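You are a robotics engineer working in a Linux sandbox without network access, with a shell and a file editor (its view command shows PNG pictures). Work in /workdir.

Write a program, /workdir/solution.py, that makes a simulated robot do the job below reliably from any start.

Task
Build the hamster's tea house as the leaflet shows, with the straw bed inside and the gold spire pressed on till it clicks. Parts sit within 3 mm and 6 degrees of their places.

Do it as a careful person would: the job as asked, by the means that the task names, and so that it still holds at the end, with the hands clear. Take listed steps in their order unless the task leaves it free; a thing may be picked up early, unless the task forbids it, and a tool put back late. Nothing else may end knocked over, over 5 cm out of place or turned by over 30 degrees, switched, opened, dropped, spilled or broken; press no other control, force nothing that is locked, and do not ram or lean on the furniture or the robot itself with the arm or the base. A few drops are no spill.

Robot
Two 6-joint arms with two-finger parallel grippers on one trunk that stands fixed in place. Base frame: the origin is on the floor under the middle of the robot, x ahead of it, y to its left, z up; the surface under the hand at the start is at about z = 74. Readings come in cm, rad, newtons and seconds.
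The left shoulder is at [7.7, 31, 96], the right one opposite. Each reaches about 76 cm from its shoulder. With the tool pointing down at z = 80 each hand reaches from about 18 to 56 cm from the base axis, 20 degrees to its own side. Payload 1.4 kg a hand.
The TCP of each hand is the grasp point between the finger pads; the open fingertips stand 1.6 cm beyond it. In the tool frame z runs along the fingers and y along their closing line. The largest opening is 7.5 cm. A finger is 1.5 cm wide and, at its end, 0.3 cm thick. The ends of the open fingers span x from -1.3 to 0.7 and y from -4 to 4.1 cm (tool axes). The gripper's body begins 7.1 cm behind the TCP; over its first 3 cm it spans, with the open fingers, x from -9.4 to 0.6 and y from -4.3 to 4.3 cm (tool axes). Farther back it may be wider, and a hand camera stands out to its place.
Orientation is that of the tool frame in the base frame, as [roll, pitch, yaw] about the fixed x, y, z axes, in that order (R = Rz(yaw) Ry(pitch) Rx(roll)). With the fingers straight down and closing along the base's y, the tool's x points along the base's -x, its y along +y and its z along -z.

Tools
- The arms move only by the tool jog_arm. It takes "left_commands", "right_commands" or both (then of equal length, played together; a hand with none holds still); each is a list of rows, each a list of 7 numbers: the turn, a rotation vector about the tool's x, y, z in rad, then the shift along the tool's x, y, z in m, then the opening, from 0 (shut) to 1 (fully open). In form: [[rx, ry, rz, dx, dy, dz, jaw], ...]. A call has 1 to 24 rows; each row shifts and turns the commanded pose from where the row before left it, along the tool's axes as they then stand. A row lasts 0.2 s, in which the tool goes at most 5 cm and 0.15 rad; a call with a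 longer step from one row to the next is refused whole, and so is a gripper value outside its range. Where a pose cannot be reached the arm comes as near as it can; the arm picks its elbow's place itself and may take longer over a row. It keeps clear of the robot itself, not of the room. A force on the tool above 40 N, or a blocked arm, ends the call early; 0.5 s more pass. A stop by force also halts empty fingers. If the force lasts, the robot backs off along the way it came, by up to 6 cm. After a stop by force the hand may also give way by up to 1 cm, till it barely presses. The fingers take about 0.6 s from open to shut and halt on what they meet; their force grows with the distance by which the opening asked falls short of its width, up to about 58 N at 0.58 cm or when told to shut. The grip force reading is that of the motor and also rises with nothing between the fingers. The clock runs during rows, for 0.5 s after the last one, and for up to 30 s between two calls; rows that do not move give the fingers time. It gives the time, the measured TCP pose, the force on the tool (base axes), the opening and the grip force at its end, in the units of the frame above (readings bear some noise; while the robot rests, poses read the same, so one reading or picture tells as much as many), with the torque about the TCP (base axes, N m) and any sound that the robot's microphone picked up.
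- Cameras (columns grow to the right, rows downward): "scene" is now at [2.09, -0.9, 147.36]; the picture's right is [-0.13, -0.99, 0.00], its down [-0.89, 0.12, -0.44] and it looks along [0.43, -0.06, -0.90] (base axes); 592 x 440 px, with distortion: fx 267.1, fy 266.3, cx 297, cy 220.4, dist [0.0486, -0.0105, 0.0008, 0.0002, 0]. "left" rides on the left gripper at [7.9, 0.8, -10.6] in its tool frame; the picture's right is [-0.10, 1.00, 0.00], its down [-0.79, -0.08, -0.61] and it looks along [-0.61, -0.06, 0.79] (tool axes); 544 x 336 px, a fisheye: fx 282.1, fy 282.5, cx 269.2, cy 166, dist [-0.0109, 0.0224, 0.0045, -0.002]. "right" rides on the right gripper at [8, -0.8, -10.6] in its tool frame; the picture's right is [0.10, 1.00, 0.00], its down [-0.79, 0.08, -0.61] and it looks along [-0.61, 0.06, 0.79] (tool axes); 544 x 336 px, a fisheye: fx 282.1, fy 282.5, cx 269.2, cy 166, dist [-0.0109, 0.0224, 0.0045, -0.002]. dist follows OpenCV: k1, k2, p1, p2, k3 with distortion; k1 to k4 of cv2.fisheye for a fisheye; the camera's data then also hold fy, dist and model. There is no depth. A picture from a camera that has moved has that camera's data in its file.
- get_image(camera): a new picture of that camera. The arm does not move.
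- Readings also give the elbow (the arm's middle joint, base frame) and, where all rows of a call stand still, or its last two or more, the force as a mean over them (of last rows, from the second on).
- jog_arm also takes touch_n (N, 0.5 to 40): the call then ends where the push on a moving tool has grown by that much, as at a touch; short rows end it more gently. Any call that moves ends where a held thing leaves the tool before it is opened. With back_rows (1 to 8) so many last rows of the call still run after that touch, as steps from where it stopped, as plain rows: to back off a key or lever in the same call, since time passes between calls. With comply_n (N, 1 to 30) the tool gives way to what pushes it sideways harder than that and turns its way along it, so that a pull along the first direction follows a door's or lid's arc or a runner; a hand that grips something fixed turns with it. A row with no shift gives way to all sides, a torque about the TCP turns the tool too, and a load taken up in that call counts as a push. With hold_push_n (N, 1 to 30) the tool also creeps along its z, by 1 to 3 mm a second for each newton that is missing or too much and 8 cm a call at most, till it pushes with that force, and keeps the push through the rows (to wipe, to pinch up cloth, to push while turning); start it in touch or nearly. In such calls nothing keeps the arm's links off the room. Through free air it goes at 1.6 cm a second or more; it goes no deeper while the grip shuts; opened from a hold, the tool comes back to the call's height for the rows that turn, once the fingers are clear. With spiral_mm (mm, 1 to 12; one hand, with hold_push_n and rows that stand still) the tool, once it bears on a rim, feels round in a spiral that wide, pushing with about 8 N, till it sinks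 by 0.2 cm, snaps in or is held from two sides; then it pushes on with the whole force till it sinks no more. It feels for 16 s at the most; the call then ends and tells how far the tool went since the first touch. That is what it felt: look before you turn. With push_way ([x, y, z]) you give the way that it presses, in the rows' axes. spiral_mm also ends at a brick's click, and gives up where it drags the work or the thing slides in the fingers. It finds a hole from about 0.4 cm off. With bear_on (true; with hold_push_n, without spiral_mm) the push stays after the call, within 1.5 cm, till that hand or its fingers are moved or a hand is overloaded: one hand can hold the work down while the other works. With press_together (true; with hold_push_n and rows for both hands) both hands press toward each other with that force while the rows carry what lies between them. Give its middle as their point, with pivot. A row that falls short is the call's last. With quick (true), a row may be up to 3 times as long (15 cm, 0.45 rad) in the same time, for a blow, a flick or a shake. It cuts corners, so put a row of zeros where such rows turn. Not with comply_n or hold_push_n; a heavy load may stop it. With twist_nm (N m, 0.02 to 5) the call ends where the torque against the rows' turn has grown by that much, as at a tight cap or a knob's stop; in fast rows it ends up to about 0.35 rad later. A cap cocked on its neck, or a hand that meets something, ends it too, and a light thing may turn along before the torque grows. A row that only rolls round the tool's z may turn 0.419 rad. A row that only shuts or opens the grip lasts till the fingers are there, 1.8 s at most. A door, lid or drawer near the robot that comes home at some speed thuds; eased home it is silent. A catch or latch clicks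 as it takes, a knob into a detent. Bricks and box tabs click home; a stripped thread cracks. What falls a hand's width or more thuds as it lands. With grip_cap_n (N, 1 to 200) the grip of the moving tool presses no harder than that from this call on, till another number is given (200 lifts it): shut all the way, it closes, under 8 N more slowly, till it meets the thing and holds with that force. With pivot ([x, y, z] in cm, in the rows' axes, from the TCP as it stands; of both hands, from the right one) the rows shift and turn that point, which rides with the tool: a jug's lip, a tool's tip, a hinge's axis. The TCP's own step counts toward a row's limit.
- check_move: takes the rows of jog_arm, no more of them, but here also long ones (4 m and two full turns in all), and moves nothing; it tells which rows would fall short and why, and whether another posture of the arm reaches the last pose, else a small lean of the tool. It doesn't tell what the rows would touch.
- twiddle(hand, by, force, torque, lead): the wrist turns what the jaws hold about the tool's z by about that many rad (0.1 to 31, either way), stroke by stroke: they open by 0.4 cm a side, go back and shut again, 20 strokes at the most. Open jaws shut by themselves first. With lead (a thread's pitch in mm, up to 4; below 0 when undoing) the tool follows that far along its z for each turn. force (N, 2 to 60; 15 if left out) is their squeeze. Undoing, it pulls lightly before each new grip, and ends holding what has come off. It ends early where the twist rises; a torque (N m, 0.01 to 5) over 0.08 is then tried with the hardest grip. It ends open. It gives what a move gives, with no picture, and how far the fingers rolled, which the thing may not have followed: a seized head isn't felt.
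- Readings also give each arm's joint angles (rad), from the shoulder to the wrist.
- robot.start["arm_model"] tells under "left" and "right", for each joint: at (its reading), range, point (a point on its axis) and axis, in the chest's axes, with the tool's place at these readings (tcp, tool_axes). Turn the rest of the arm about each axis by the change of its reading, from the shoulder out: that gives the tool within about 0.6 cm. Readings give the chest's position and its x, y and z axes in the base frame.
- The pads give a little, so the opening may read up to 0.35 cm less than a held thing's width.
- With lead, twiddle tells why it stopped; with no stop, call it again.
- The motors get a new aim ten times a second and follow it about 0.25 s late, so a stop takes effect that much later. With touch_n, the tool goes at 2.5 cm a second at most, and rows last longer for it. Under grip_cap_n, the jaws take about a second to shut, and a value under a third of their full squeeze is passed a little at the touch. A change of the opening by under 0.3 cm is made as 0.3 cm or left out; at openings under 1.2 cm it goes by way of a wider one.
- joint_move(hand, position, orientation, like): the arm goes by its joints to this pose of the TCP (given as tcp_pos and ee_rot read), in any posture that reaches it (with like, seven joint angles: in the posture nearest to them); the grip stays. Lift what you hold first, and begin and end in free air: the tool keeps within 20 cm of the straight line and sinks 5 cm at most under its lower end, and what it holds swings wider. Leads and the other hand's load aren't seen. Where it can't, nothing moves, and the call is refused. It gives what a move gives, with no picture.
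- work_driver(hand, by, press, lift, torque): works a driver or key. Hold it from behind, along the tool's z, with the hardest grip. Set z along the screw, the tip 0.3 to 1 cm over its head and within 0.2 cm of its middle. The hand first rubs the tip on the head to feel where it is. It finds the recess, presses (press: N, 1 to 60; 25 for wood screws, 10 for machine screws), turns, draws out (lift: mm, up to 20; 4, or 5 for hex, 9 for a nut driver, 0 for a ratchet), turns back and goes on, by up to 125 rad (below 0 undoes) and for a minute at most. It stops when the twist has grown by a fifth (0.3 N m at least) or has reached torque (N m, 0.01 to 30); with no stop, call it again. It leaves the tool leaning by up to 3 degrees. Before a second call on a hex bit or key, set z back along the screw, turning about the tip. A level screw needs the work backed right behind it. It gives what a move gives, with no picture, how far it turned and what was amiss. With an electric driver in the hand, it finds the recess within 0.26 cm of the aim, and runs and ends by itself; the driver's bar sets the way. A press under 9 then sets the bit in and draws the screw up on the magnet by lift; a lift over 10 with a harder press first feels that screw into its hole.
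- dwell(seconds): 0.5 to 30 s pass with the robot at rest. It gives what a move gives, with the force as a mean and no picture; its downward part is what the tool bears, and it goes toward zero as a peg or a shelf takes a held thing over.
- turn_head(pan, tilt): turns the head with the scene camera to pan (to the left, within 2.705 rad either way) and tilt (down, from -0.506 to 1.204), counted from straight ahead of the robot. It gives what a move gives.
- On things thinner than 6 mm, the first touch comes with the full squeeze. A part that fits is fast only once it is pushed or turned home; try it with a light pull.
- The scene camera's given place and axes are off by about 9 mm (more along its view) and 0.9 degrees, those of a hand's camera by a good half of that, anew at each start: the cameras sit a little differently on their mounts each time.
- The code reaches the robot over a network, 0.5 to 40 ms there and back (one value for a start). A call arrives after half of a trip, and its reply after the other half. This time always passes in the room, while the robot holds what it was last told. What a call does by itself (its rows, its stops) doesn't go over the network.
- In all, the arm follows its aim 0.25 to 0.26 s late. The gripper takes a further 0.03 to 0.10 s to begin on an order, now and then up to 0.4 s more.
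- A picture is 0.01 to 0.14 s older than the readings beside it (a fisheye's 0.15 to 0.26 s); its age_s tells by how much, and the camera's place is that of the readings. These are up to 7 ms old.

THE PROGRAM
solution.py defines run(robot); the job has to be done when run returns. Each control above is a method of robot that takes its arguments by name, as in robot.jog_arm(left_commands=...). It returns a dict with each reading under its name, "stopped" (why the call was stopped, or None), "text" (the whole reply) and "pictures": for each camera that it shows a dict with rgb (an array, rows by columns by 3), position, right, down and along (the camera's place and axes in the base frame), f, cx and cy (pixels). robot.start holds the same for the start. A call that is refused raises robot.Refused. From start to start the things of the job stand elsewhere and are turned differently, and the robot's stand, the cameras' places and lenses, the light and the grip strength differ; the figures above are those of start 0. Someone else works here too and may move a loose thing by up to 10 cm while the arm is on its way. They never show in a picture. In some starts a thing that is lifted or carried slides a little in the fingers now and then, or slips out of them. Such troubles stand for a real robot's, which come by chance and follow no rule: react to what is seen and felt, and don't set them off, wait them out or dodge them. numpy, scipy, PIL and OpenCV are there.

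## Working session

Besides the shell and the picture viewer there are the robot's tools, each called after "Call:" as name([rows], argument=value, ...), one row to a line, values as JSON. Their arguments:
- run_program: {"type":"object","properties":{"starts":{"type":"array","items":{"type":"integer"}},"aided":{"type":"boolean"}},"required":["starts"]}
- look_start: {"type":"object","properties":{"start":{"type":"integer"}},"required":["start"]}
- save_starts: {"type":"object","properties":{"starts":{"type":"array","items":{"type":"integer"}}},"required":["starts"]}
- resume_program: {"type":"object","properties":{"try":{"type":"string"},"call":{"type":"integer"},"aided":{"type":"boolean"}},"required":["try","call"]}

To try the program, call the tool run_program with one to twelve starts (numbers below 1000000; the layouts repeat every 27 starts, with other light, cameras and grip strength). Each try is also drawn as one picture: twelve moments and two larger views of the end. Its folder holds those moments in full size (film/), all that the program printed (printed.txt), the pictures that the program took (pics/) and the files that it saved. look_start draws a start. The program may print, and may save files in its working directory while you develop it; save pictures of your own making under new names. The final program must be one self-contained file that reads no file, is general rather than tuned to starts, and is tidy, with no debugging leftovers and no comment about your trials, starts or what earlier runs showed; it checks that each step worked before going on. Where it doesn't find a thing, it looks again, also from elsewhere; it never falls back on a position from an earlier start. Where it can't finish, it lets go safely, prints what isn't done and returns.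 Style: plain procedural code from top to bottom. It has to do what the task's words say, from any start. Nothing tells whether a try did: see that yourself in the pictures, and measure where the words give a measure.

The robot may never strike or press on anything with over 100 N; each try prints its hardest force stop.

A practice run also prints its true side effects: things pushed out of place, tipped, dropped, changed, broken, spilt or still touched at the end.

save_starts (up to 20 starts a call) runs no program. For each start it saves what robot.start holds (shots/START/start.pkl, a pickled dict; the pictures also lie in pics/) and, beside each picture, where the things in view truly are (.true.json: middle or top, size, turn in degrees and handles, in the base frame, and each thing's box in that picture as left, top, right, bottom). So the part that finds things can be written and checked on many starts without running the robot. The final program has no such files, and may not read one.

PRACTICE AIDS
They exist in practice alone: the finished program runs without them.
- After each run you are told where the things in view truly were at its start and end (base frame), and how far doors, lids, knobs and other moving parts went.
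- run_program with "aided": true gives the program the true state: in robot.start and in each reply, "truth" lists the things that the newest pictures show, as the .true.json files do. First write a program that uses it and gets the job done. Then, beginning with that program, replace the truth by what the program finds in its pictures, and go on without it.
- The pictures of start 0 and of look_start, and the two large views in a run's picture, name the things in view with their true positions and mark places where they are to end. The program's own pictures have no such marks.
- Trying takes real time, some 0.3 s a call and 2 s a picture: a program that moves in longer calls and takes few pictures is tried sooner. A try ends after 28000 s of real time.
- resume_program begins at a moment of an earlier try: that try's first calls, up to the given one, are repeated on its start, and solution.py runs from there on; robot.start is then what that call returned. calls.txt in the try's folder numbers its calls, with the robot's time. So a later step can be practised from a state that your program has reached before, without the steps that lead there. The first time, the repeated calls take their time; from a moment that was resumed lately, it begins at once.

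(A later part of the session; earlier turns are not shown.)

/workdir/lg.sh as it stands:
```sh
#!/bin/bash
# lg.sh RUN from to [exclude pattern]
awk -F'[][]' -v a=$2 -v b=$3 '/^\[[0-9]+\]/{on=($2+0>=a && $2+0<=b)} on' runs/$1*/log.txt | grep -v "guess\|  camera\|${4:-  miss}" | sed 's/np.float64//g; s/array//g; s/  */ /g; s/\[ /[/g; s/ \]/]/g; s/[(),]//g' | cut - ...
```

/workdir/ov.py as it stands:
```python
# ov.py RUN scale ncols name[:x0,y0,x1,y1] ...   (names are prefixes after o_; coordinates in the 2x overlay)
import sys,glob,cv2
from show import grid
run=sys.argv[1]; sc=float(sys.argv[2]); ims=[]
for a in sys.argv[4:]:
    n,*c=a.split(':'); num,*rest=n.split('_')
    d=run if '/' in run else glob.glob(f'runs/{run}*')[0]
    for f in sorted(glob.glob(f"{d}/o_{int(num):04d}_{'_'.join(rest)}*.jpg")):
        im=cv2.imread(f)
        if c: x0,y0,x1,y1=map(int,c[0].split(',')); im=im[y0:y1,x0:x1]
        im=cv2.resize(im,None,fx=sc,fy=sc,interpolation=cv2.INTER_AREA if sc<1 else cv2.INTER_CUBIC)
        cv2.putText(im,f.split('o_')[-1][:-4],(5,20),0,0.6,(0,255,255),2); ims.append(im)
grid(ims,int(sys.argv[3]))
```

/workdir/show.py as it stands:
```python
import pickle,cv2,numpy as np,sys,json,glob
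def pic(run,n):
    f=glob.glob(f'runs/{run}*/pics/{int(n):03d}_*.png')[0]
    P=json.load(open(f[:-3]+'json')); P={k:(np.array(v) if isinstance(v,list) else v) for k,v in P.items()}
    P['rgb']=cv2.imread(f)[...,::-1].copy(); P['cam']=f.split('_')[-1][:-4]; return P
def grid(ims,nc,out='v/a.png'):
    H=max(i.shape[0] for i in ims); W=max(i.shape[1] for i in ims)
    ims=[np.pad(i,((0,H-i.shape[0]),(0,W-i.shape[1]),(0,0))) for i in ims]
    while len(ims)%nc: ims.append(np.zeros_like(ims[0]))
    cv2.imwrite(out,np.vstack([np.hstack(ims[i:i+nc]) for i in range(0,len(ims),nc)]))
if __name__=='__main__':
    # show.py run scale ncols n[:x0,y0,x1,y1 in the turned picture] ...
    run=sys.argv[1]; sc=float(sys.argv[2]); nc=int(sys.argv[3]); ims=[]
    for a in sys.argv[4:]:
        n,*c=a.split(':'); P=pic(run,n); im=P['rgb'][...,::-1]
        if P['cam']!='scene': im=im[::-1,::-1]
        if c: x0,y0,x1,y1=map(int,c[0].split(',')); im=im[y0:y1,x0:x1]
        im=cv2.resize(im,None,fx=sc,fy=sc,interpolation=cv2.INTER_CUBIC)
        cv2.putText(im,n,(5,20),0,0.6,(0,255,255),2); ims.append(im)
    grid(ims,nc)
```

```bash
cd /workdir; ./lg.sh 042_start303 819 900 'widen\|follow' 200 | head -150
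```

```text
[819] gap 0.46 force 34.30
[823] watch t [-5.66 34.4 19.08] r [102.5 102.5 -39.8]
[829] look ['right' 0.75 [0.12 -0.19 0.02 -0.58 -0.87 0.16] 'left' 0.76 [-0.  0.05 -0.04 -0.16 -0.09 0.14]]
[829] part railing 0.83 [-0.12 0.03 0.09 0.16 -2.62 0.78] t [-6.77 5.2 3.15] r [-2.1 -4.1 179.2]
[829] line up False 0 [0.23 0.02 -1.5 -1.9 0.82 0.74]
[830] miss [1.3 1.9 -2. 0.5 -0.7 -0.1] step [0. 10. 0. -8. 0. 0.] push [0. 0. 0. 0. 0. 0.]
[831] miss [-0.8 -0.7 0.4 -0.5 -0. -0.1] step [0. 0. 0. 0. 0. 0.] push [0. 0. 0. 0. 0. 0.]
[834] look ['right' 0.65 [-0.02 -0.01 0.02 -0.14 -0.01 0.13] 'left' 0.76 [-0.01 0.02 -0.02 -0.06 -0.  -0.01]]
[834] part railing 0.88 [-0. 0. 0.01 -0. -0.24 0.04] t [-6.5 5.24 1.57] r [0.6 1.7 -179.7]
[834] line up False 1 [-0.04 -0.02 0.08 -0.37 -0.08 -0.34]
[834] miss [-0.8 -0.6 0.3 -0.3 -0. -0.1] step [0. 0. 0. 0. 0. 0.] push [0. 0. 0. 0. 0. 0.]
[834] lower 1.37 [-0.2 -0.24 -1.37 -1.05 0.41 -0.34] F [2.4 2.6 0.4]
[834] miss [-0.8 -0.6 -2.8 -0.2 -0. -0.2] step [0. 5. 0. 2. 0. 0.] push [0. 0. 0. 0. 0. 0.]
[835] lower 1.35 [-0.18 -0.22 -1.35 -0.94 0.41 -0.34] F [0.8 1.9 0.1]
[835] miss [-0.6 -0.4 -2.8 -0.2 0. -0.2] step [0. 4. 0. 0. 0. 0.] push [0. 0. 0. 0. 0. 0.]
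[836] lower 1.26 [-0.14 -0.16 -1.26 -0.82 0.24 -0.46] F [0.0 0.5 -0.1]
[836] miss [-0.5 -0.2 -2.8 -0.2 -0. -0.2] step [0. 4. 0. 0. 0. 0.] push [0. 0. 0. 0. 0. 0.]
[837] lower 1.08 [-0.03 -0.1 -1.08 -0.55 0.13 -0.48] F [1.0 1.9 -1.3]
[837] miss [0.1 -0.5 -2.8 -0.2 0. -0.2] step [0. 4. 0. 0. 0. 0.] push [0. 0. 0. 0. 0. 0.]
[838] lower 1.04 [0.02 -0.11 -1.04 -0.43 0.02 -0.56] F [1.0 1.2 -0.4]
[838] miss [0.5 -0.7 -2.8 -0.2 -0. -0.3] step [0. 4. 0. 0. 0. 0.] push [0. 0. 0. 0. 0. 0.]
[839] lower 0.93 [0.03 -0.03 -0.93 -0.37 -0.08 -0.52] F [1.0 2.0 0.1]
[839] miss [0.3 -0.5 -2.8 -0.2 -0. -0.3] step [0. 4. 0. 0. 0. 0.] push [0. 0. 0. 0. 0. 0.]
[840] lower 0.85 [0.03 0.05 -0.85 -0.15 -0.14 -0.51] F [-0.1 0.7 -0.8]
[840] miss [-0.1 0.1 -2.8 -0.1 -0. -0.3] step [0. 4. 0. 0. 0. 0.] push [0. 0. 0. 0. 0. 0.]
[841] lower 0.84 [0.03 0.06 -0.84 -0.15 -0.14 -0.45] F [0.8 2.2 1.5]
[841] miss [-0.1 0.1 -2.8 -0.2 -0. -0.2] step [0. 4. 0. 0. 0. 0.] push [0. 0. 0. 0. 0. 0.]
[842] lower 0.85 [0.02 0.07 -0.85 -0.15 -0.14 -0.45] F [0.9 2.0 0.8]
[842] miss [-0.2 0.3 -2.8 -0.1 -0. -0.2] step [0. 4. 0. 0. 0. 0.] push [0. 0. 0. 0. 0. 0.]
[843] lower 0.85 [-0.01 0.08 -0.85 -0.15 -0.14 -0.45] F [0.4 0.0 0.9]
[843] miss [-0.4 0.4 -2.8 -0.1 -0. -0.2] step [0. 4. 0. 0. 0. 0.] push [0. 0. 0. 0. 0. 0.]
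[844] lower 0.85 [-0.01 0.08 -0.85 -0.15 -0.14 -0.45] F [1.0 1.7 1.1]
[844] miss [-0.4 0.4 -2.8 -0.1 -0. -0.2] step [0. 4. 0. 0. 0. 0.] push [0. 0. 0. 0. 0. 0.]
[845] lower 0.81 [0.03 0.11 -0.81 -0.04 -0.19 -0.37] F [-1.8 -1.8 2.1]
[845] miss [-0.2 0.5 -2.8 -0.1 -0. -0.2] step [0. 4. 0. 0. 0. 0.] push [0. 21. 0. 0. 0. 0.]
[846] lower 0.84 [-0.01 0.1 -0.84 -0.15 -0.19 -0.37] F [-0.7 -0.3 1.4]
[846] miss [-0.5 0.6 -2.8 -0.2 -0. -0.2] step [0. 4. 0. 0. 0. 0.] push [0. 0. 0. 0. 0. 0.]
[847] lower 0.85 [0.01 0.09 -0.85 -0.04 -0.25 -0.36] F [-1.6 -1.5 -0.3]
[847] miss [-0.2 0.5 -2.8 -0.1 -0.1 -0.2] step [0. 4. 0. 0. 0. 0.] push [0. 0. 0. 0. 0. 0.]
[848] lower 0.86 [0.04 0.07 -0.86 0.25 -0.46 -0.51] F [-0.3 0.5 0.5]
[848] miss [0.1 0.3 -2.8 0.1 -0.2 -0.3] step [0. 4. 0. 0. 0. 0.] push [0. 0. 0. 0. 0. 0.]
[849] lower 0.85 [0.07 0.05 -0.85 0.36 -0.46 -0.51] F [-1.3 -0.9 0.8]
[849] miss [0.4 0.1 -2.8 0.1 -0.2 -0.3] step [0. 4. 0. 0. 0. 0.] push [0. 0. 0. 0. 0. 0.]
[850] lower 0.82 [0.13 0.02 -0.82 0.36 -0.46 -0.63] F [-2.2 -4.3 3.5]
[850] miss [0.9 -0.4 -2.8 0.1 -0.2 -0.3] step [0. 5. 0. -2. -6. -11.] push [0. 21. 0. 0. 0. 0.]
[851] lower 0.82 [0.1 0.04 -0.82 0.4 -0.24 -0.24] F [-1.4 -0.8 3.7]
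[851] miss [0.7 -0.3 -2.8 0.1 -0.1 -0.1] step [0. 4. 0. 0. 0. 0.] push [0. 23. 0. -10. -16. -12.]
[852] lower 0.82 [0.13 0.05 -0.82 0.4 -0.35 -0.21] F [-1.7 -3.1 4.1]
[852] miss [1. -0.1 -2.8 0.1 -0.1 -0.1] step [0. 4. 0. -2. -5. 0.] push [0. 25. 0. 0. 0. 0.]
[853] lower 0.81 [0.07 0.08 -0.81 0.4 -0.24 -0.24] F [-1.9 -1.3 4.2]
[853] miss [0.3 0.1 -2.8 0.1 -0.1 -0.1] step [0. 4. 0. 0. 0. 0.] push [0. 27. 0. -10. -16. 0.]
[854] lower 0.81 [0.11 0.07 -0.81 0.4 -0.35 -0.21] F [-1.7 -0.4 5.4]
[854] miss [0.7 0. -2.8 0.1 -0.1 -0.1] step [0. 4. 0. 0. 0. 0.] push [0. 29. 0. 0. 0. 0.]
[858] look ['right' 0.66 [0.07 -0.03 -0.02 0.06 0.01 -0.11] 'left' 0.78 [-0.  0.02 -0.01 -0.  -0.03 0.01]]
[858] part railing 0.81 [-0. -0. -0. 0.01 0.42 0.03] t [-6.69 4.87 1.05] r [-0.4 -1.2 -179.9]
[858] lowered 0.85 [-0.01 0.13 -0.85 0.75 -0.23 -0.05]
[863] look ['right' 0.68 [-0.02 0.02 0.  -0.02 -0.02 -0.04] 'left' 0.78 [-0.01 0.01 -0.  -0.01 -0.03 -0.01]]
[863] part railing 0.84 [-0.02 -0. 0.02 -0.05 0.36 0.37] t [-6.67 4.9 2.02] r [0.6 2.2 179.6]
[863] line up False 0 [0.13 0.33 -0.37 2.05 -0.85 0.37]
[863] miss [2.6 5.1 -1.8 3.7 -1.7 0.2] step [0. -27. 48. -61. 6. 0.] push [0. 0. 0. 0. 0. 0.]
[864] miss [0.6 -0.6 1.7 -0.2 0.2 0.3] step [0. -10. 0. 0. 0. 0.] push [0. 0. 0. 0. 0. 0.]
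[865] miss [0.4 -0.5 1.7 -0.3 0.3 0.3] step [0. -10. 0. 0. 0. 0.] push [0. 0. 0. 0. 0. 0.]
[866] miss [0.5 -0.6 1.6 -0.2 0.3 0.3] step [0. -10. 0. 0. 0. 0.] push [0. 0. 0. 0. 0. 0.]
[867] miss [0.5 -0.9 0.1 -0.3 0.4 0.3] step [0. 0. 0. 0. 0. 0.] push [0. 0. 0. 0. 0. 0.]
[870] look ['right' 0.65 [-0.02 -0.02 0.  -0.04 0.06 -0.02] 'left' 0.76 [0.  0.01 -0.01 -0.02 -0.  -0.]]
[870] part railing 0.86 [-0. -0. 0.01 -0.03 -0.57 -0.01] t [-6.6 5.28 1.63] r [-1. -2.1 179.5]
[870] line up False 1 [0.06 -0.06 0.02 -0.68 0.15 0.5]
[870] miss [0.5 -0.8 0.1 -0.5 0.1 0.2] step [0. 0. 0. 0. 0. 0.] push [0. 0. 0. 0. 0. 0.]
[870] lower 1.43 [-0.1 -0.28 -1.43 -1.36 0.64 0.5] F [1.1 1.9 0.5]
[870] miss [0.5 -0.8 -2.8 -0.4 0.1 0.3] step [0. 5. 0. 1. -3. 0.] push [0. 0. 0. 0. 0. 0.]
[871] lower 1.38 [-0. -0.15 -1.38 -1.03 0.42 0.51] F [0.4 1.0 0.2]
[871] miss [1.5 0.5 -2.8 -0.2 -0. 0.3] step [0. 4. 0. -3. -3. 0.] push [0. 0. 0. 0. 0. 0.]
[872] lower 1.35 [-0.08 -0.24 -1.35 -1.14 0.58 0.41] F [0.5 0.0 0.0]
[872] miss [0.5 -0.7 -2.8 -0.3 0.1 0.2] step [0. 4. 0. 0. 0. 0.] push [0. 0. 0. 0. 0. 0.]
[873] lower 1.00 [0.06 -0.1 -1. -0.69 0.31 0.43] F [-1.1 -1.9 -1.9]
[873] miss [0.9 -0.9 -2.8 -0.3 0.1 0.2] step [0. 5. 0. 0. -4. 0.] push [0. 0. 0. 0. 0. 0.]
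[874] lower 1.00 [-0.03 -0.03 -1. -0.52 0.42 0.52] F [0.6 0.5 0.1]
[874] miss [-0.2 -0.1 -2.8 -0.2 0.2 0.3] step [0. 4. 0. 0. 0. 0.] push [0. 0. 0. 0. 0. 0.]
[875] lower 0.81 [0.06 0.05 -0.81 -0.24 0.26 0.45] F [-0.7 -2.0 0.0]
[875] miss [0.1 -0.2 -2.8 -0.2 0.2 0.2] step [0. 4. 0. 0. 0. 0.] push [0. 0. 0. 0. 0. 0.]
[876] lower 0.80 [0.04 0.06 -0.8 -0.24 0.26 0.45] F [0.4 0.0 0.3]
[876] miss [-0.2 -0.2 -2.8 -0.2 0.2 0.2] step [0. 4. 0. 0. 0. 0.] push [0. 0. 0. 0. 0. 0.]
[877] lower 0.80 [0.02 0.08 -0.8 -0.24 0.26 0.45] F [-1.5 -1.3 0.3]
[877] miss [-0.4 0.1 -2.8 -0.2 0.2 0.2] step [0. 4. 0. 0. 0. 0.] push [0. 0. 0. 0. 0. 0.]
[878] lower 0.79 [-0.02 0.11 -0.79 -0.24 0.26 0.57] F [0.5 0.7 1.7]
[878] miss [-0.8 0.4 -2.8 -0.2 0.2 0.3] step [0. 4. 0. 2. 5. 11.] push [0. 0. 0. 0. 0. 0.]
[879] lower 0.79 [-0.02 0.09 -0.79 -0.31 0.03 -0.1] F [-0.9 -0.1 1.0]
[879] miss [-0.8 0.2 -2.8 -0.3 0.1 -0.1] step [0. 4. 0. 0. 3. 0.] push [0. 0. 0. 0. 0. 0.]
[880] lower 0.73 [0.04 0.09 -0.73 -0.32 -0.13 -0.06] F [-0.8 -1.8 3.2]
[880] miss [1. 1.7 -3.5 0.1 -0.3 -0.] step [0. 8. 0. -10. 0. 0.] push [0. 21. 0. 0. 13. 0.]
[881] lower 0.73 [0. 0.1 -0.73 -0.2 -0.08 -0.18] F [-0.9 -2.7 4.2]
[881] miss [0.8 1.7 -3.5 0.2 -0.3 -0.1] step [0. 8. 0. -9. 0. 0.] push [0. 23. 0. -10. 0. 0.]
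[882] lower 0.73 [-0.01 0.1 -0.73 -0.2 -0.08 -0.18] F [-2.0 -1.9 4.1]
[882] miss [0.7 1.7 -3.5 0.2 -0.3 -0.1] step [0. 8. 0. -9. 0. 0.] push [0. 25. 0. -12. 0. 0.]
[883] lower 0.72 [-0.01 0.1 -0.72 -0.2 -0.08 -0.18] F [-1.9 -2.4 5.2]
[883] miss [0.7 1.7 -3.5 0.2 -0.3 -0.1] step [0. 8. 0. -9. 0. 0.] push [0. 27. 0. -14. 0. 0.]
[884] lower 0.72 [-0.01 0.1 -0.72 -0.2 -0.08 -0.18] F [-2.8 -2.4 5.2]
[884] miss [0.7 1.7 -3.5 0.2 -0.3 -0.1] step [0. 8. 0. -9. 0. 0.] push [0. 29. 0. -16. 0. 0.]
[885] lower 0.71 [-0.02 0.1 -0.71 -0.2 -0.08 -0.18] F [-2.5 -2.4 5.0]
[885] miss [0.7 1.7 -3.5 0.2 -0.3 -0.1] step [0. 8. 0. -9. 0. 0.] push [0. 31. 0. -18. 0. 0.]
[886] lower 0.69 [-0.02 0.1 -0.69 -0.2 -0.08 -0.18] F [-3.4 -4.6 5.7]
[886] miss [0.7 1.7 -3.5 0.2 -0.3 -0.1] step [0. 8. 0. -9. 0. 0.] push [0. 33. 0. -20. 0. 0.]
[887] lower 0.69 [-0.02 0.1 -0.69 -0.2 -0.08 -0.18] F [-4.5 -4.6 5.1]
[887] miss [0.7 1.7 -3.5 0.2 -0.3 -0.1] step [0. 8. 0. -9. 0. 0.] push [0. 35. 0. -22. 0. 0.]
[888] lower 0.68 [-0.03 0.1 -0.68 -0.2 -0.08 -0.18] F [-3.7 -5.2 6.8]
[888] miss [0.6 1.7 -3.5 0.2 -0.3 -0.1] step [0. 8. 0. -9. 0. 0.] push [0. 37. 0. -24. 0. 0.]
[889] lower 0.68 [-0.03 0.09 -0.68 -0.2 -0.08 -0.18] F [-3.3 -5.8 7.5]
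[889] miss [0.6 1.7 -3.5 0.2 -0.3 -0.1] step [0. 8. 0. -8. 0. 0.] push [0. 39. 0. -26. 0. 0.]
[893] look ['right' 0.67 [0.03 0.01 -0.01 0.01 -0.03 0.02] 'left' 0.8 [-0.  0.02 0.  -0.01 -0.01 0.01]]
[893] part railing 0.76 [0. 0. -0. 0.01 0.09 0.11] t [-6.65 4.92 1.] r [0.2 0.2 -179.9]
[893] lowered 0.80 [-0.05 0.08 -0.8 -0.12 0.11 -0.14]
[898] look ['right' 0.7 [-0.02 0.02 0.  0.04 0.01 -0.02] 'left' 0.78 [0.  0.  -0.01 -0.01 -0.  0.]]
[898] part railing 0.83 [0.03 0.01 -0.01 -0.23 -1.34 -0.03] t [-6.52 5.18 2.11] r [-0.1 2.5 -179.9]
[898] line up False 0 [0.04 0.08 -0.46 -0.92 -0.54 -0.04]
[898] miss [1.9 2.9 -2.3 -0.4 -1.4 -0.] step [9. 13. 0. -10. -16. 0.] push [0. 0. 0. 0. 0. 0.]
[899] miss [0.3 0.1 -0.9 -0.7 -0.3 -0.3] step [0. 0. 0. 0. 0. 0.] push [0. 0. 0. 0. 0. 0.]
```

```bash
cd /workdir; python3 ov.py 042_start303 0.9 2 834 858 893 959
```

```text
(no output)
```

View /workdir/v/a.png

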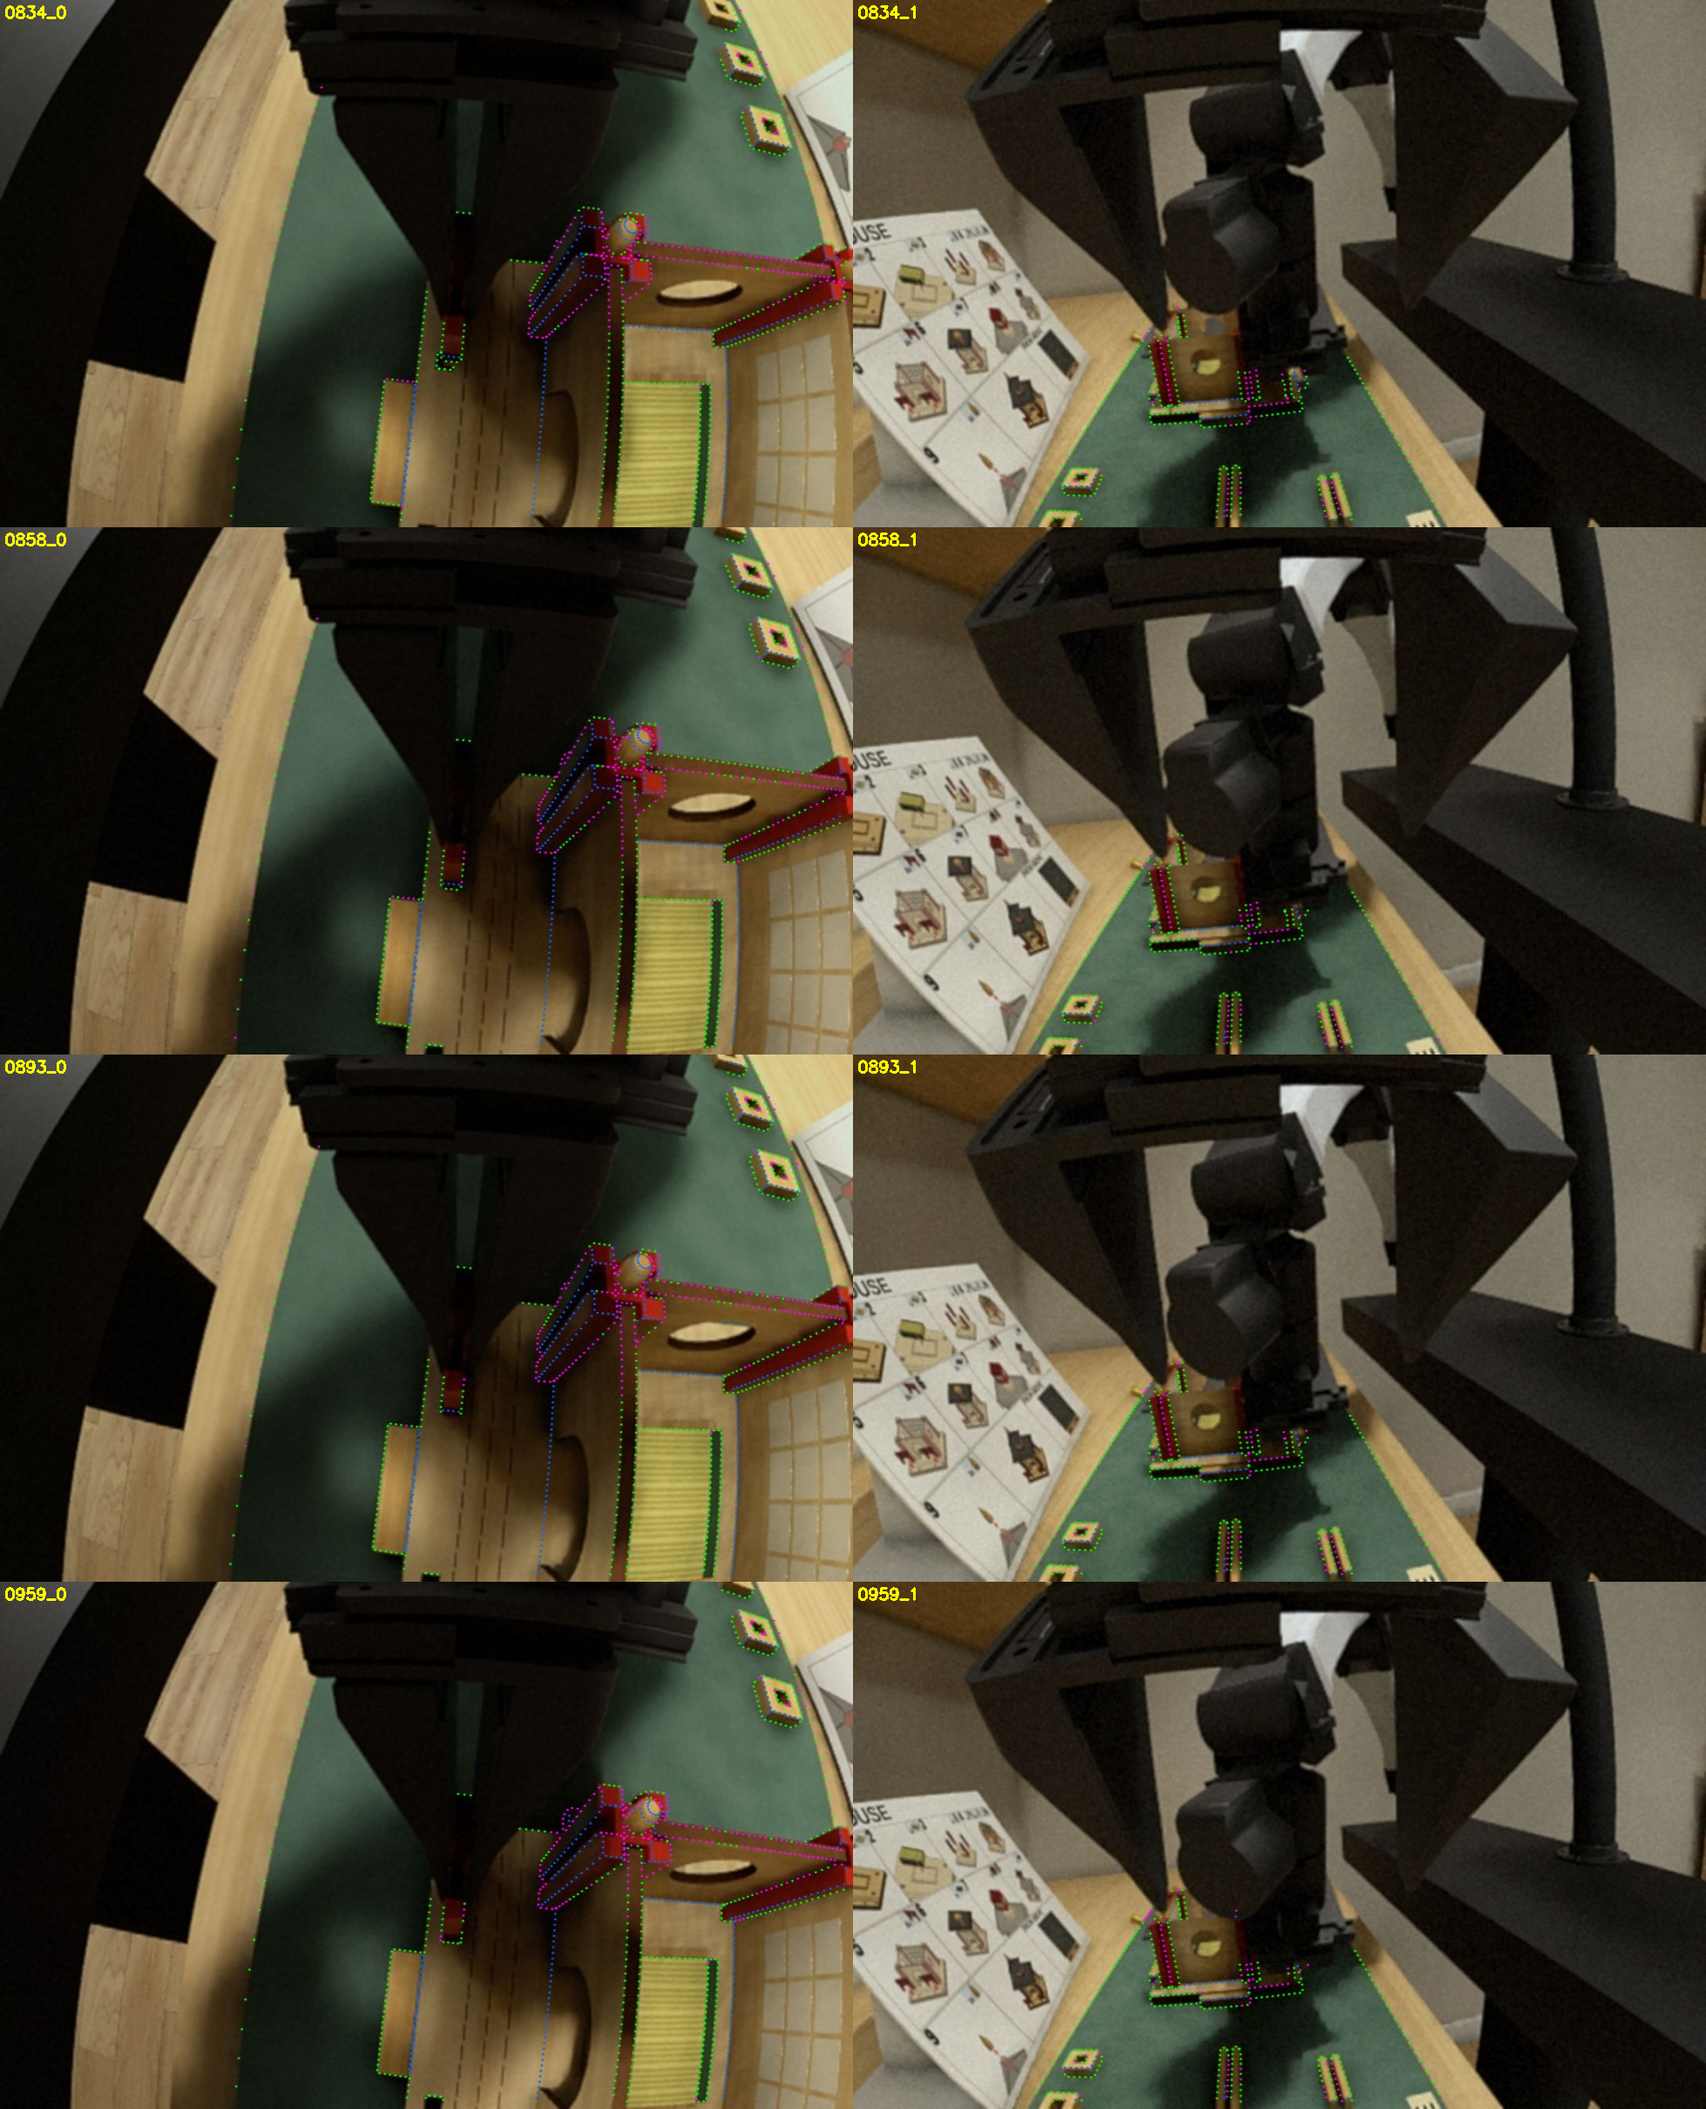

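```bash
cd /workdir; python3 ov.py 042_start303 1.5 3 797:350,200,750,600 802:350,200,750,600 813:350,200,750,600 775:350,200,750,600 829_0:350,200,750,600 829_1:350,250,750,650
```

```text
(no output)
```

View /workdir/v/a.png

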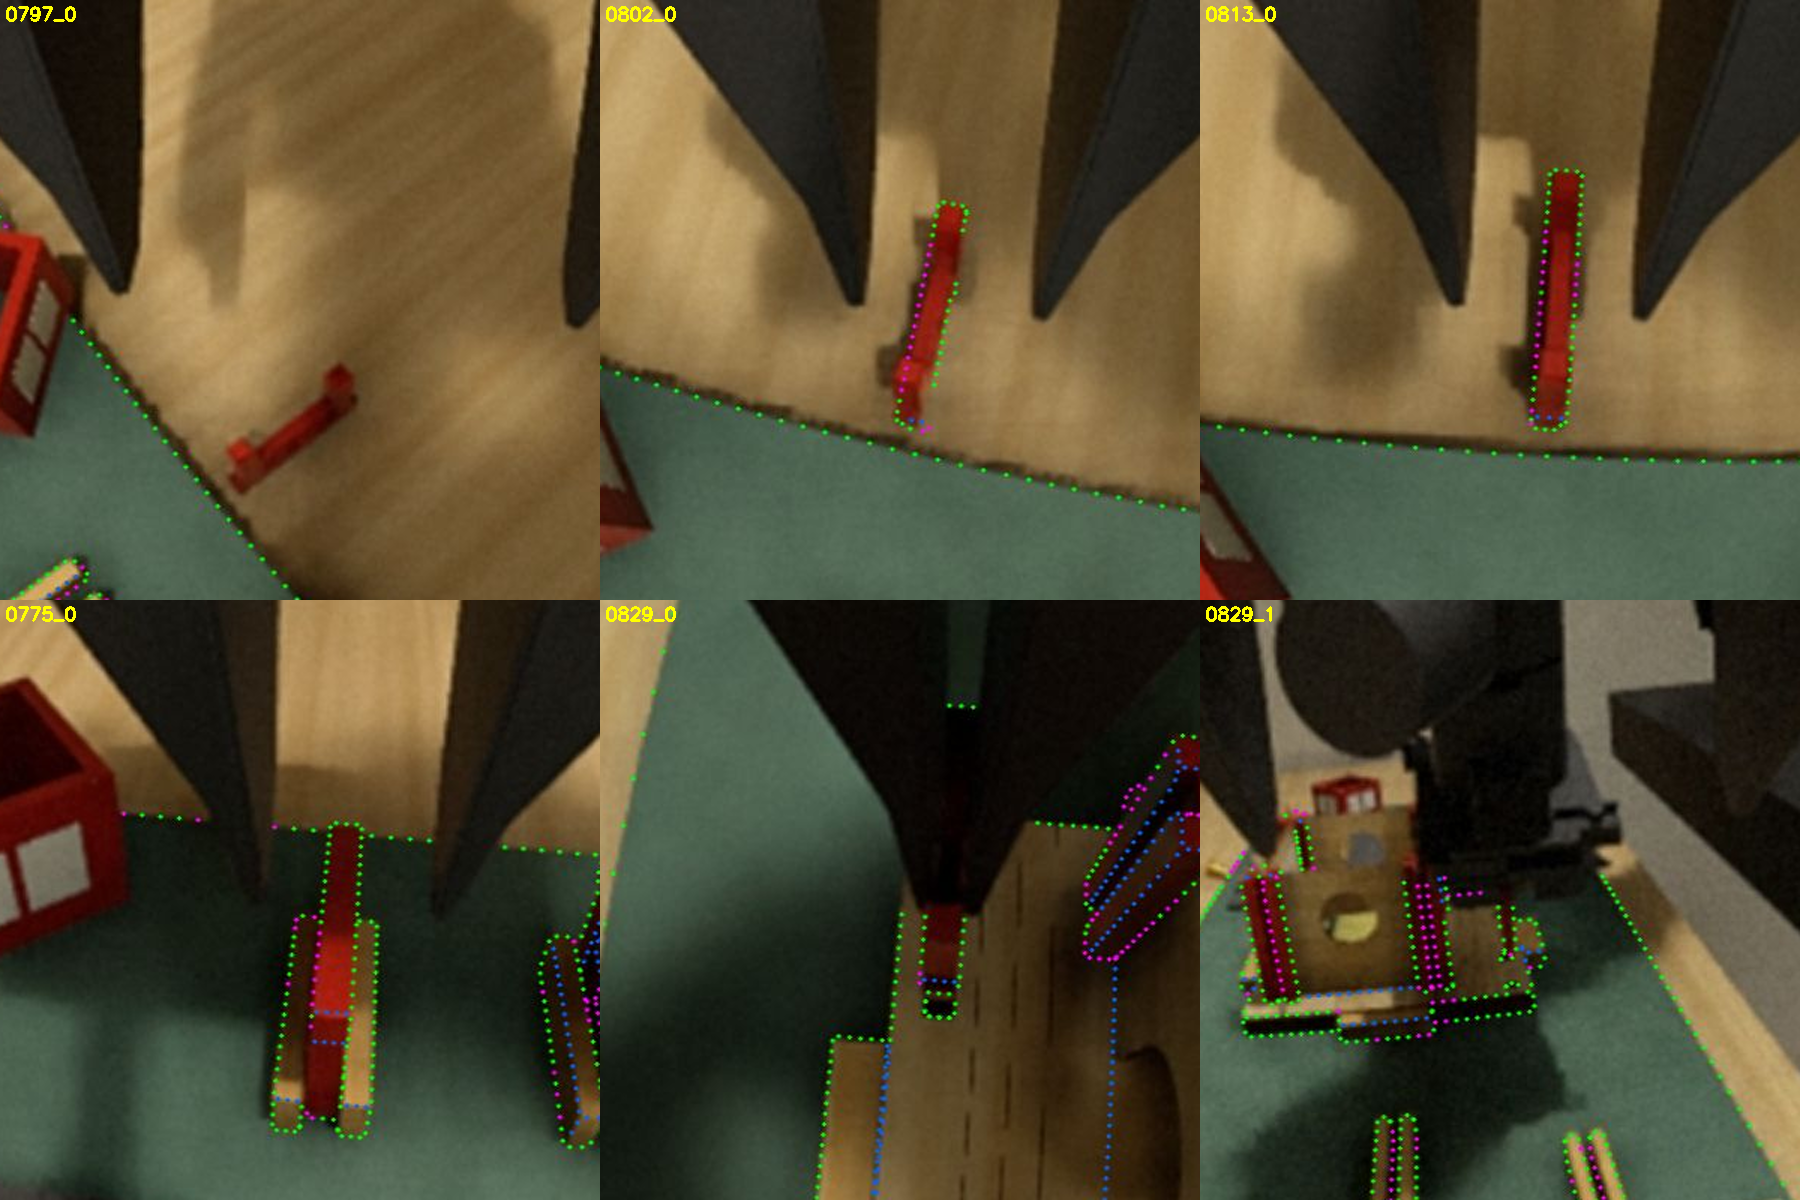

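```bash
cd /workdir; ./lg.sh 042_start303 1359 1400 'widen\|follow' 200 | head -60; python3 ov.py 042_start303 0.8 2 1369 1375 1382 1398; grep -i "rail" runs/042_start303*/*.txt | grep -v "log.txt" | head; ls runs/042_start303*/o_13[6-9]*
```

```text
[1359] look ['right' 0.77 [-0.07 0.04 0.01 -0.01 0.02 0.09] 'left' 0.78 [0.  0.  0.  -0.01 -0.  -0.01]]
[1359] part railing 0.68 [-0.03 0.04 0.05 -0.13 -0.15 0.18] t [-6.61 5.27 2.22] r [0.3 -0.2 179.7]
[1359] TROUBLE the railing does not go in
[1362] look ['right' 0.8 [-0.05 0.07 0.  -0.02 -0.04 0.09]]
[1362] part railing 0.65 [-0.17 0.02 0.38 -0.1 -1. 0.09] t [-6.53 5.53 3.86] r [-0. -2.3 179.5]
[1363] STOP right stopped in row 22 right hand: the held thing left the tool; the commanded pose is now the measured one []
[1364] TROUBLE the railing has slipped from the fingers
[1370] find railing 0.56 t [0.73 -7.8 1.33] r [64.1 63.6 -73.3]
[1375] look ['right' 0.77 [0.09 0.01 0.12 0.26 -0.34 0.05]]
[1375] find railing 0.84 t [0.96 -8.13 1.22] r [68.2 63.8 -72.2]
[1375] TROUBLE there is no way to grip the railing
[1377] find railing 0.65 t [0.89 -7.86 1.22] r [67.5 65.1 -71.7]
[1382] look ['right' 0.78 [-0.01 0.04 0.  0.01 0.05 0.05]]
[1382] find railing 0.88 t [0.97 -8.13 1.09] r [68.4 64.1 -69.8]
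[1382] TROUBLE there is no way to grip the railing
[1384] find railing 0.61 t [0.94 -7.89 1.09] r [67.9 65.3 -69.3]
[1389] look ['right' 0.77 [0.01 -0.05 0.  0.03 0.03 -0.1]]
[1389] find railing 0.88 t [1. -8.13 1.02] r [70.8 64.5 -69.]
[1389] TROUBLE there is no way to grip the railing
[1391] find railing 0.61 t [1.03 -8.09 1.02] r [73.6 62.5 -72.]
[1396] look ['right' 0.78 [0.01 0.03 -0.01 -0.05 -0.05 0.13]]
[1396] find railing 0.88 t [0.99 -8.12 1.02] r [70.6 64.7 -68.6]
[1396] TROUBLE there is no way to grip the railing
[1396] Traceback most recent call last:
 File "solution.py" line 2273 in run
 install*step
 ~~~~~~~^^^^^^^
 File "solution.py" line 2247 in install
 bringpart [seat for drop in drops for seat in seats_atpart['kind'] pose depth drop] base
 ~~~~~^^^^^^^^^^^^^^^^^^^^^^^^^^^^^^^^^^^^^^^^^^^^^^^^^^^^^^^^^^^^^^^^^^^^^^^^^^^^^^^^^^^^^^^^^^^^
 File "solution.py" line 2185 in bring
 arm = pickpart seats
 File "solution.py" line 1805 in pick
 plan = approachpart seats
 File "solution.py" line 1734 in approach
 raise Trouble'there is no way to grip the ' + part['kind']['name']
<run_path>.Trouble: there is no way to grip the railing

[1398] ===== end robot t 1704.00 real 3105.06 cpu 201.31
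runs/042_start303/printed.txt:Stopped: there is no way to grip the railing. Not in place: railing, railing, wide roof, storey, pointed roof, spire.
runs/042_start303/o_1362_0.jpg
runs/042_start303/o_1375_0.jpg
runs/042_start303/o_1382_0.jpg
runs/042_start303/o_1389_0.jpg
runs/042_start303/o_1396_0.jpg
runs/042_start303/o_1398_end0.jpg
```

View /workdir/v/a.png

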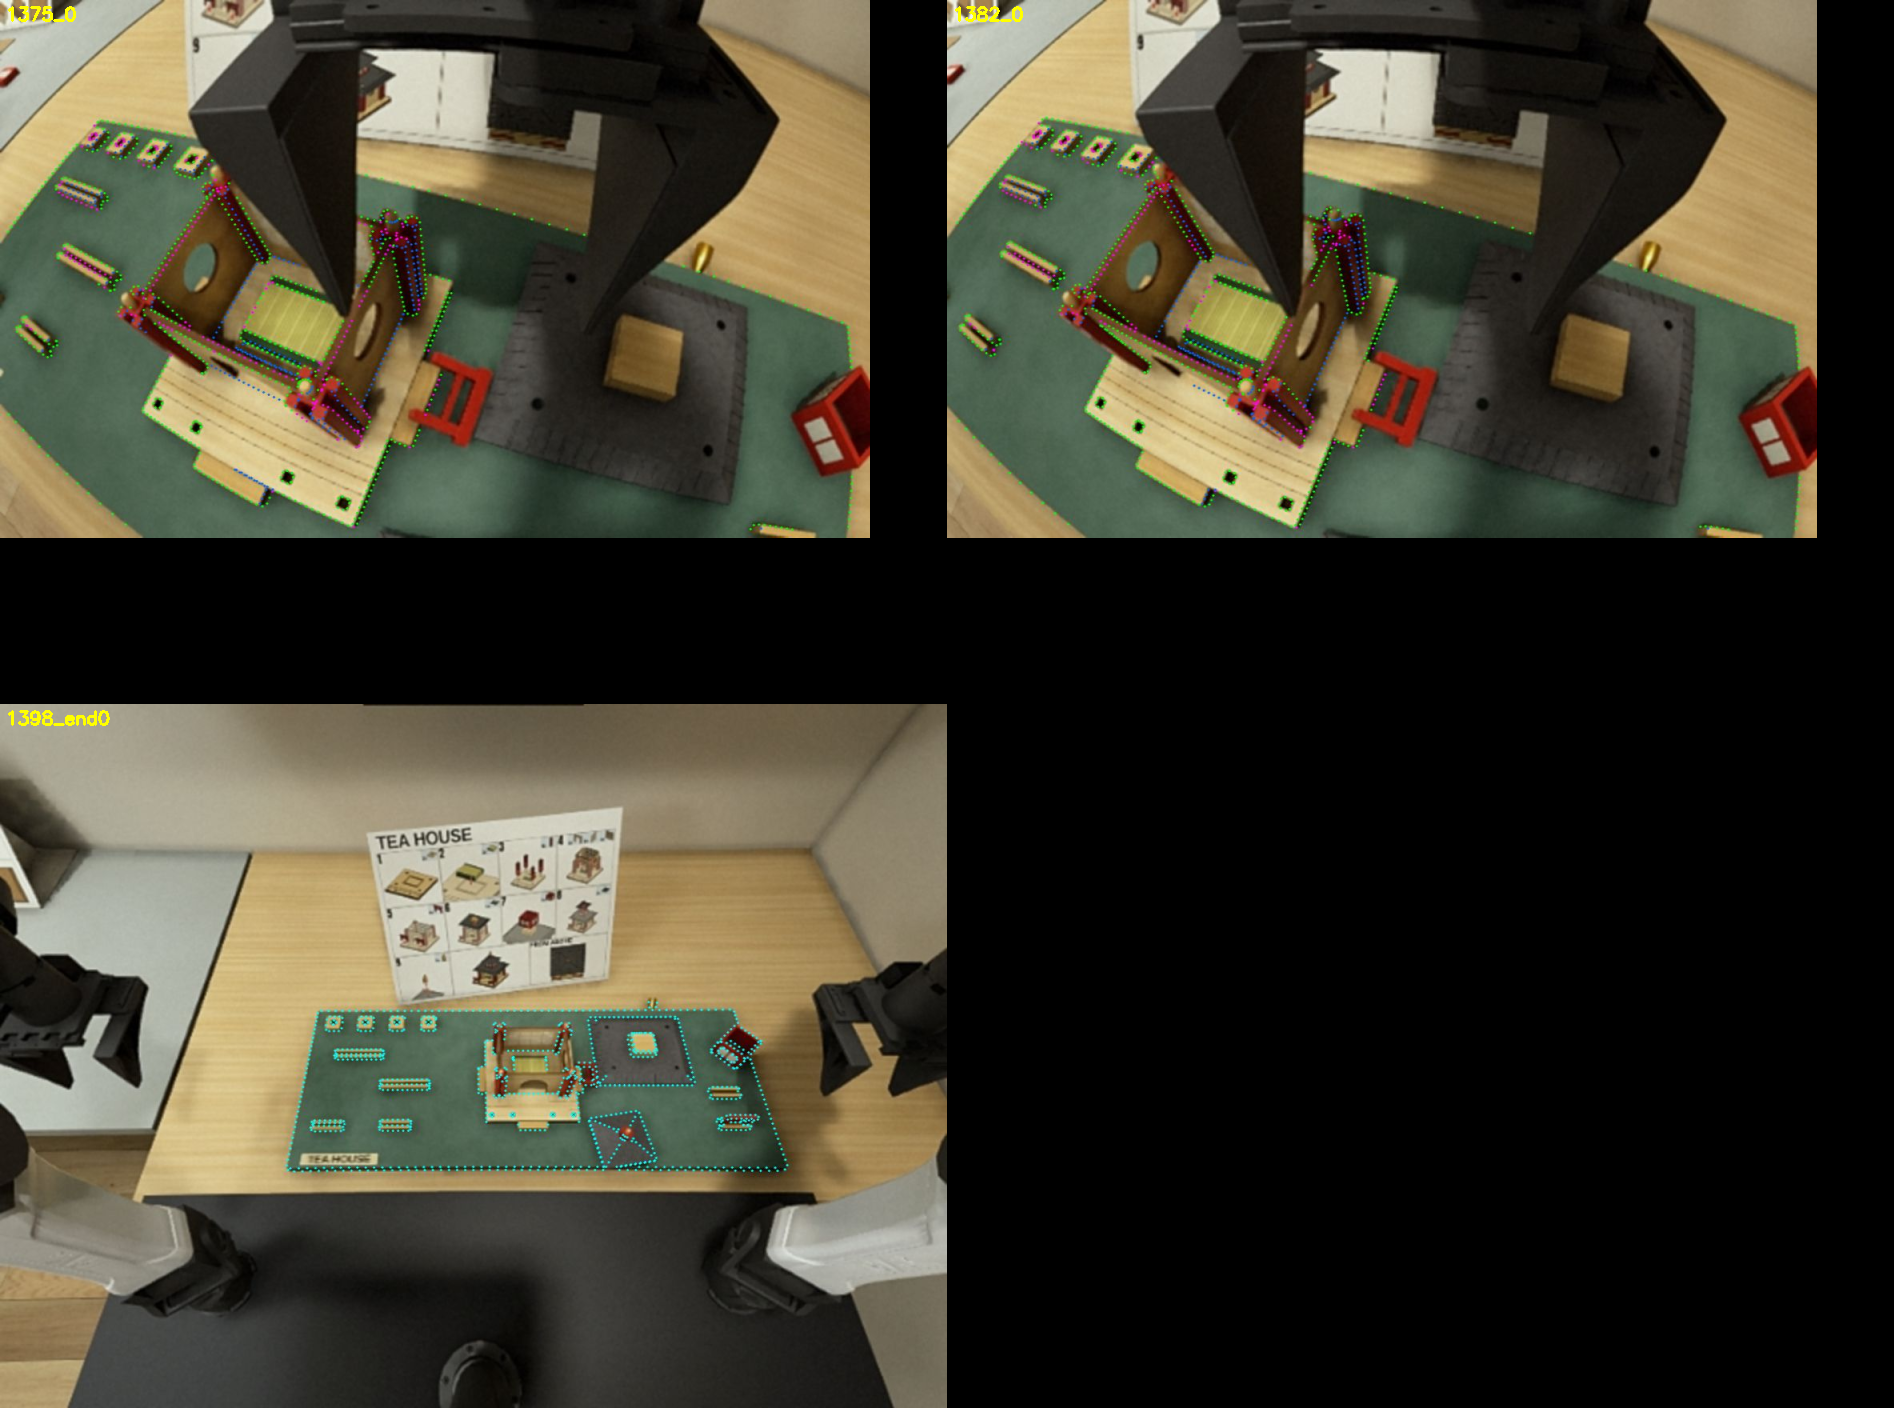

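```bash
cd /workdir; for f in runs/0[2-4]*/log.txt; do n=$(grep -c "slipped from" $f); [ $n -gt 0 ] && echo "$f $(grep 'TROUBLE.*slipped from' $f | sed 's/TROUBLE the //; s/has slipped from the fingers//' | tr '\n' ' ') => $(head -c 100 $(dirname $f)/printed.txt)"; done; ls -d runs/0[2-4]* | wc -l; grep -c "held thing left" runs/034*/calls.txt; head -5 runs/034_start270/calls.txt
```

```text
runs/028_start114/log.txt [889] wide roof  [918] wide roof   => The tea house is built.
runs/028_start62/log.txt [1077] pointed roof  [1350] spire   => Stopped: the spire is nowhere to be seen. Not in place: spire.
runs/028_start90/log.txt [1528] spire   => Stopped: there is no way to grip the spire. Not in place: spire.
runs/029_start14/log.txt [1062] pointed roof   => The tea house is built.
runs/030_start54/log.txt [673] wide roof   => The tea house is built.
runs/042_start303/log.txt [787] railing  [1364] railing   => Stopped: there is no way to grip the railing. Not in place: railing, railing, wide roof, storey, poi
122
runs/034_start270/calls.txt:0
runs/034_start271/calls.txt:0
runs/034_start272/calls.txt:0
runs/034_start273/calls.txt:0
runs/034_start274/calls.txt:0
runs/034_start275/calls.txt:0
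runs/034_start276/calls.txt:0
runs/034_start277/calls.txt:0
runs/034_start278/calls.txt:0
runs/034_start279/calls.txt:0
runs/034_start280/calls.txt:0
runs/034_start281/calls.txt:0
1 0.8 s joint_move
2 2.3 s jog_arm
3 3.8 s jog_arm
4 4.5 s joint_move
5 6.1 s jog_arm
```

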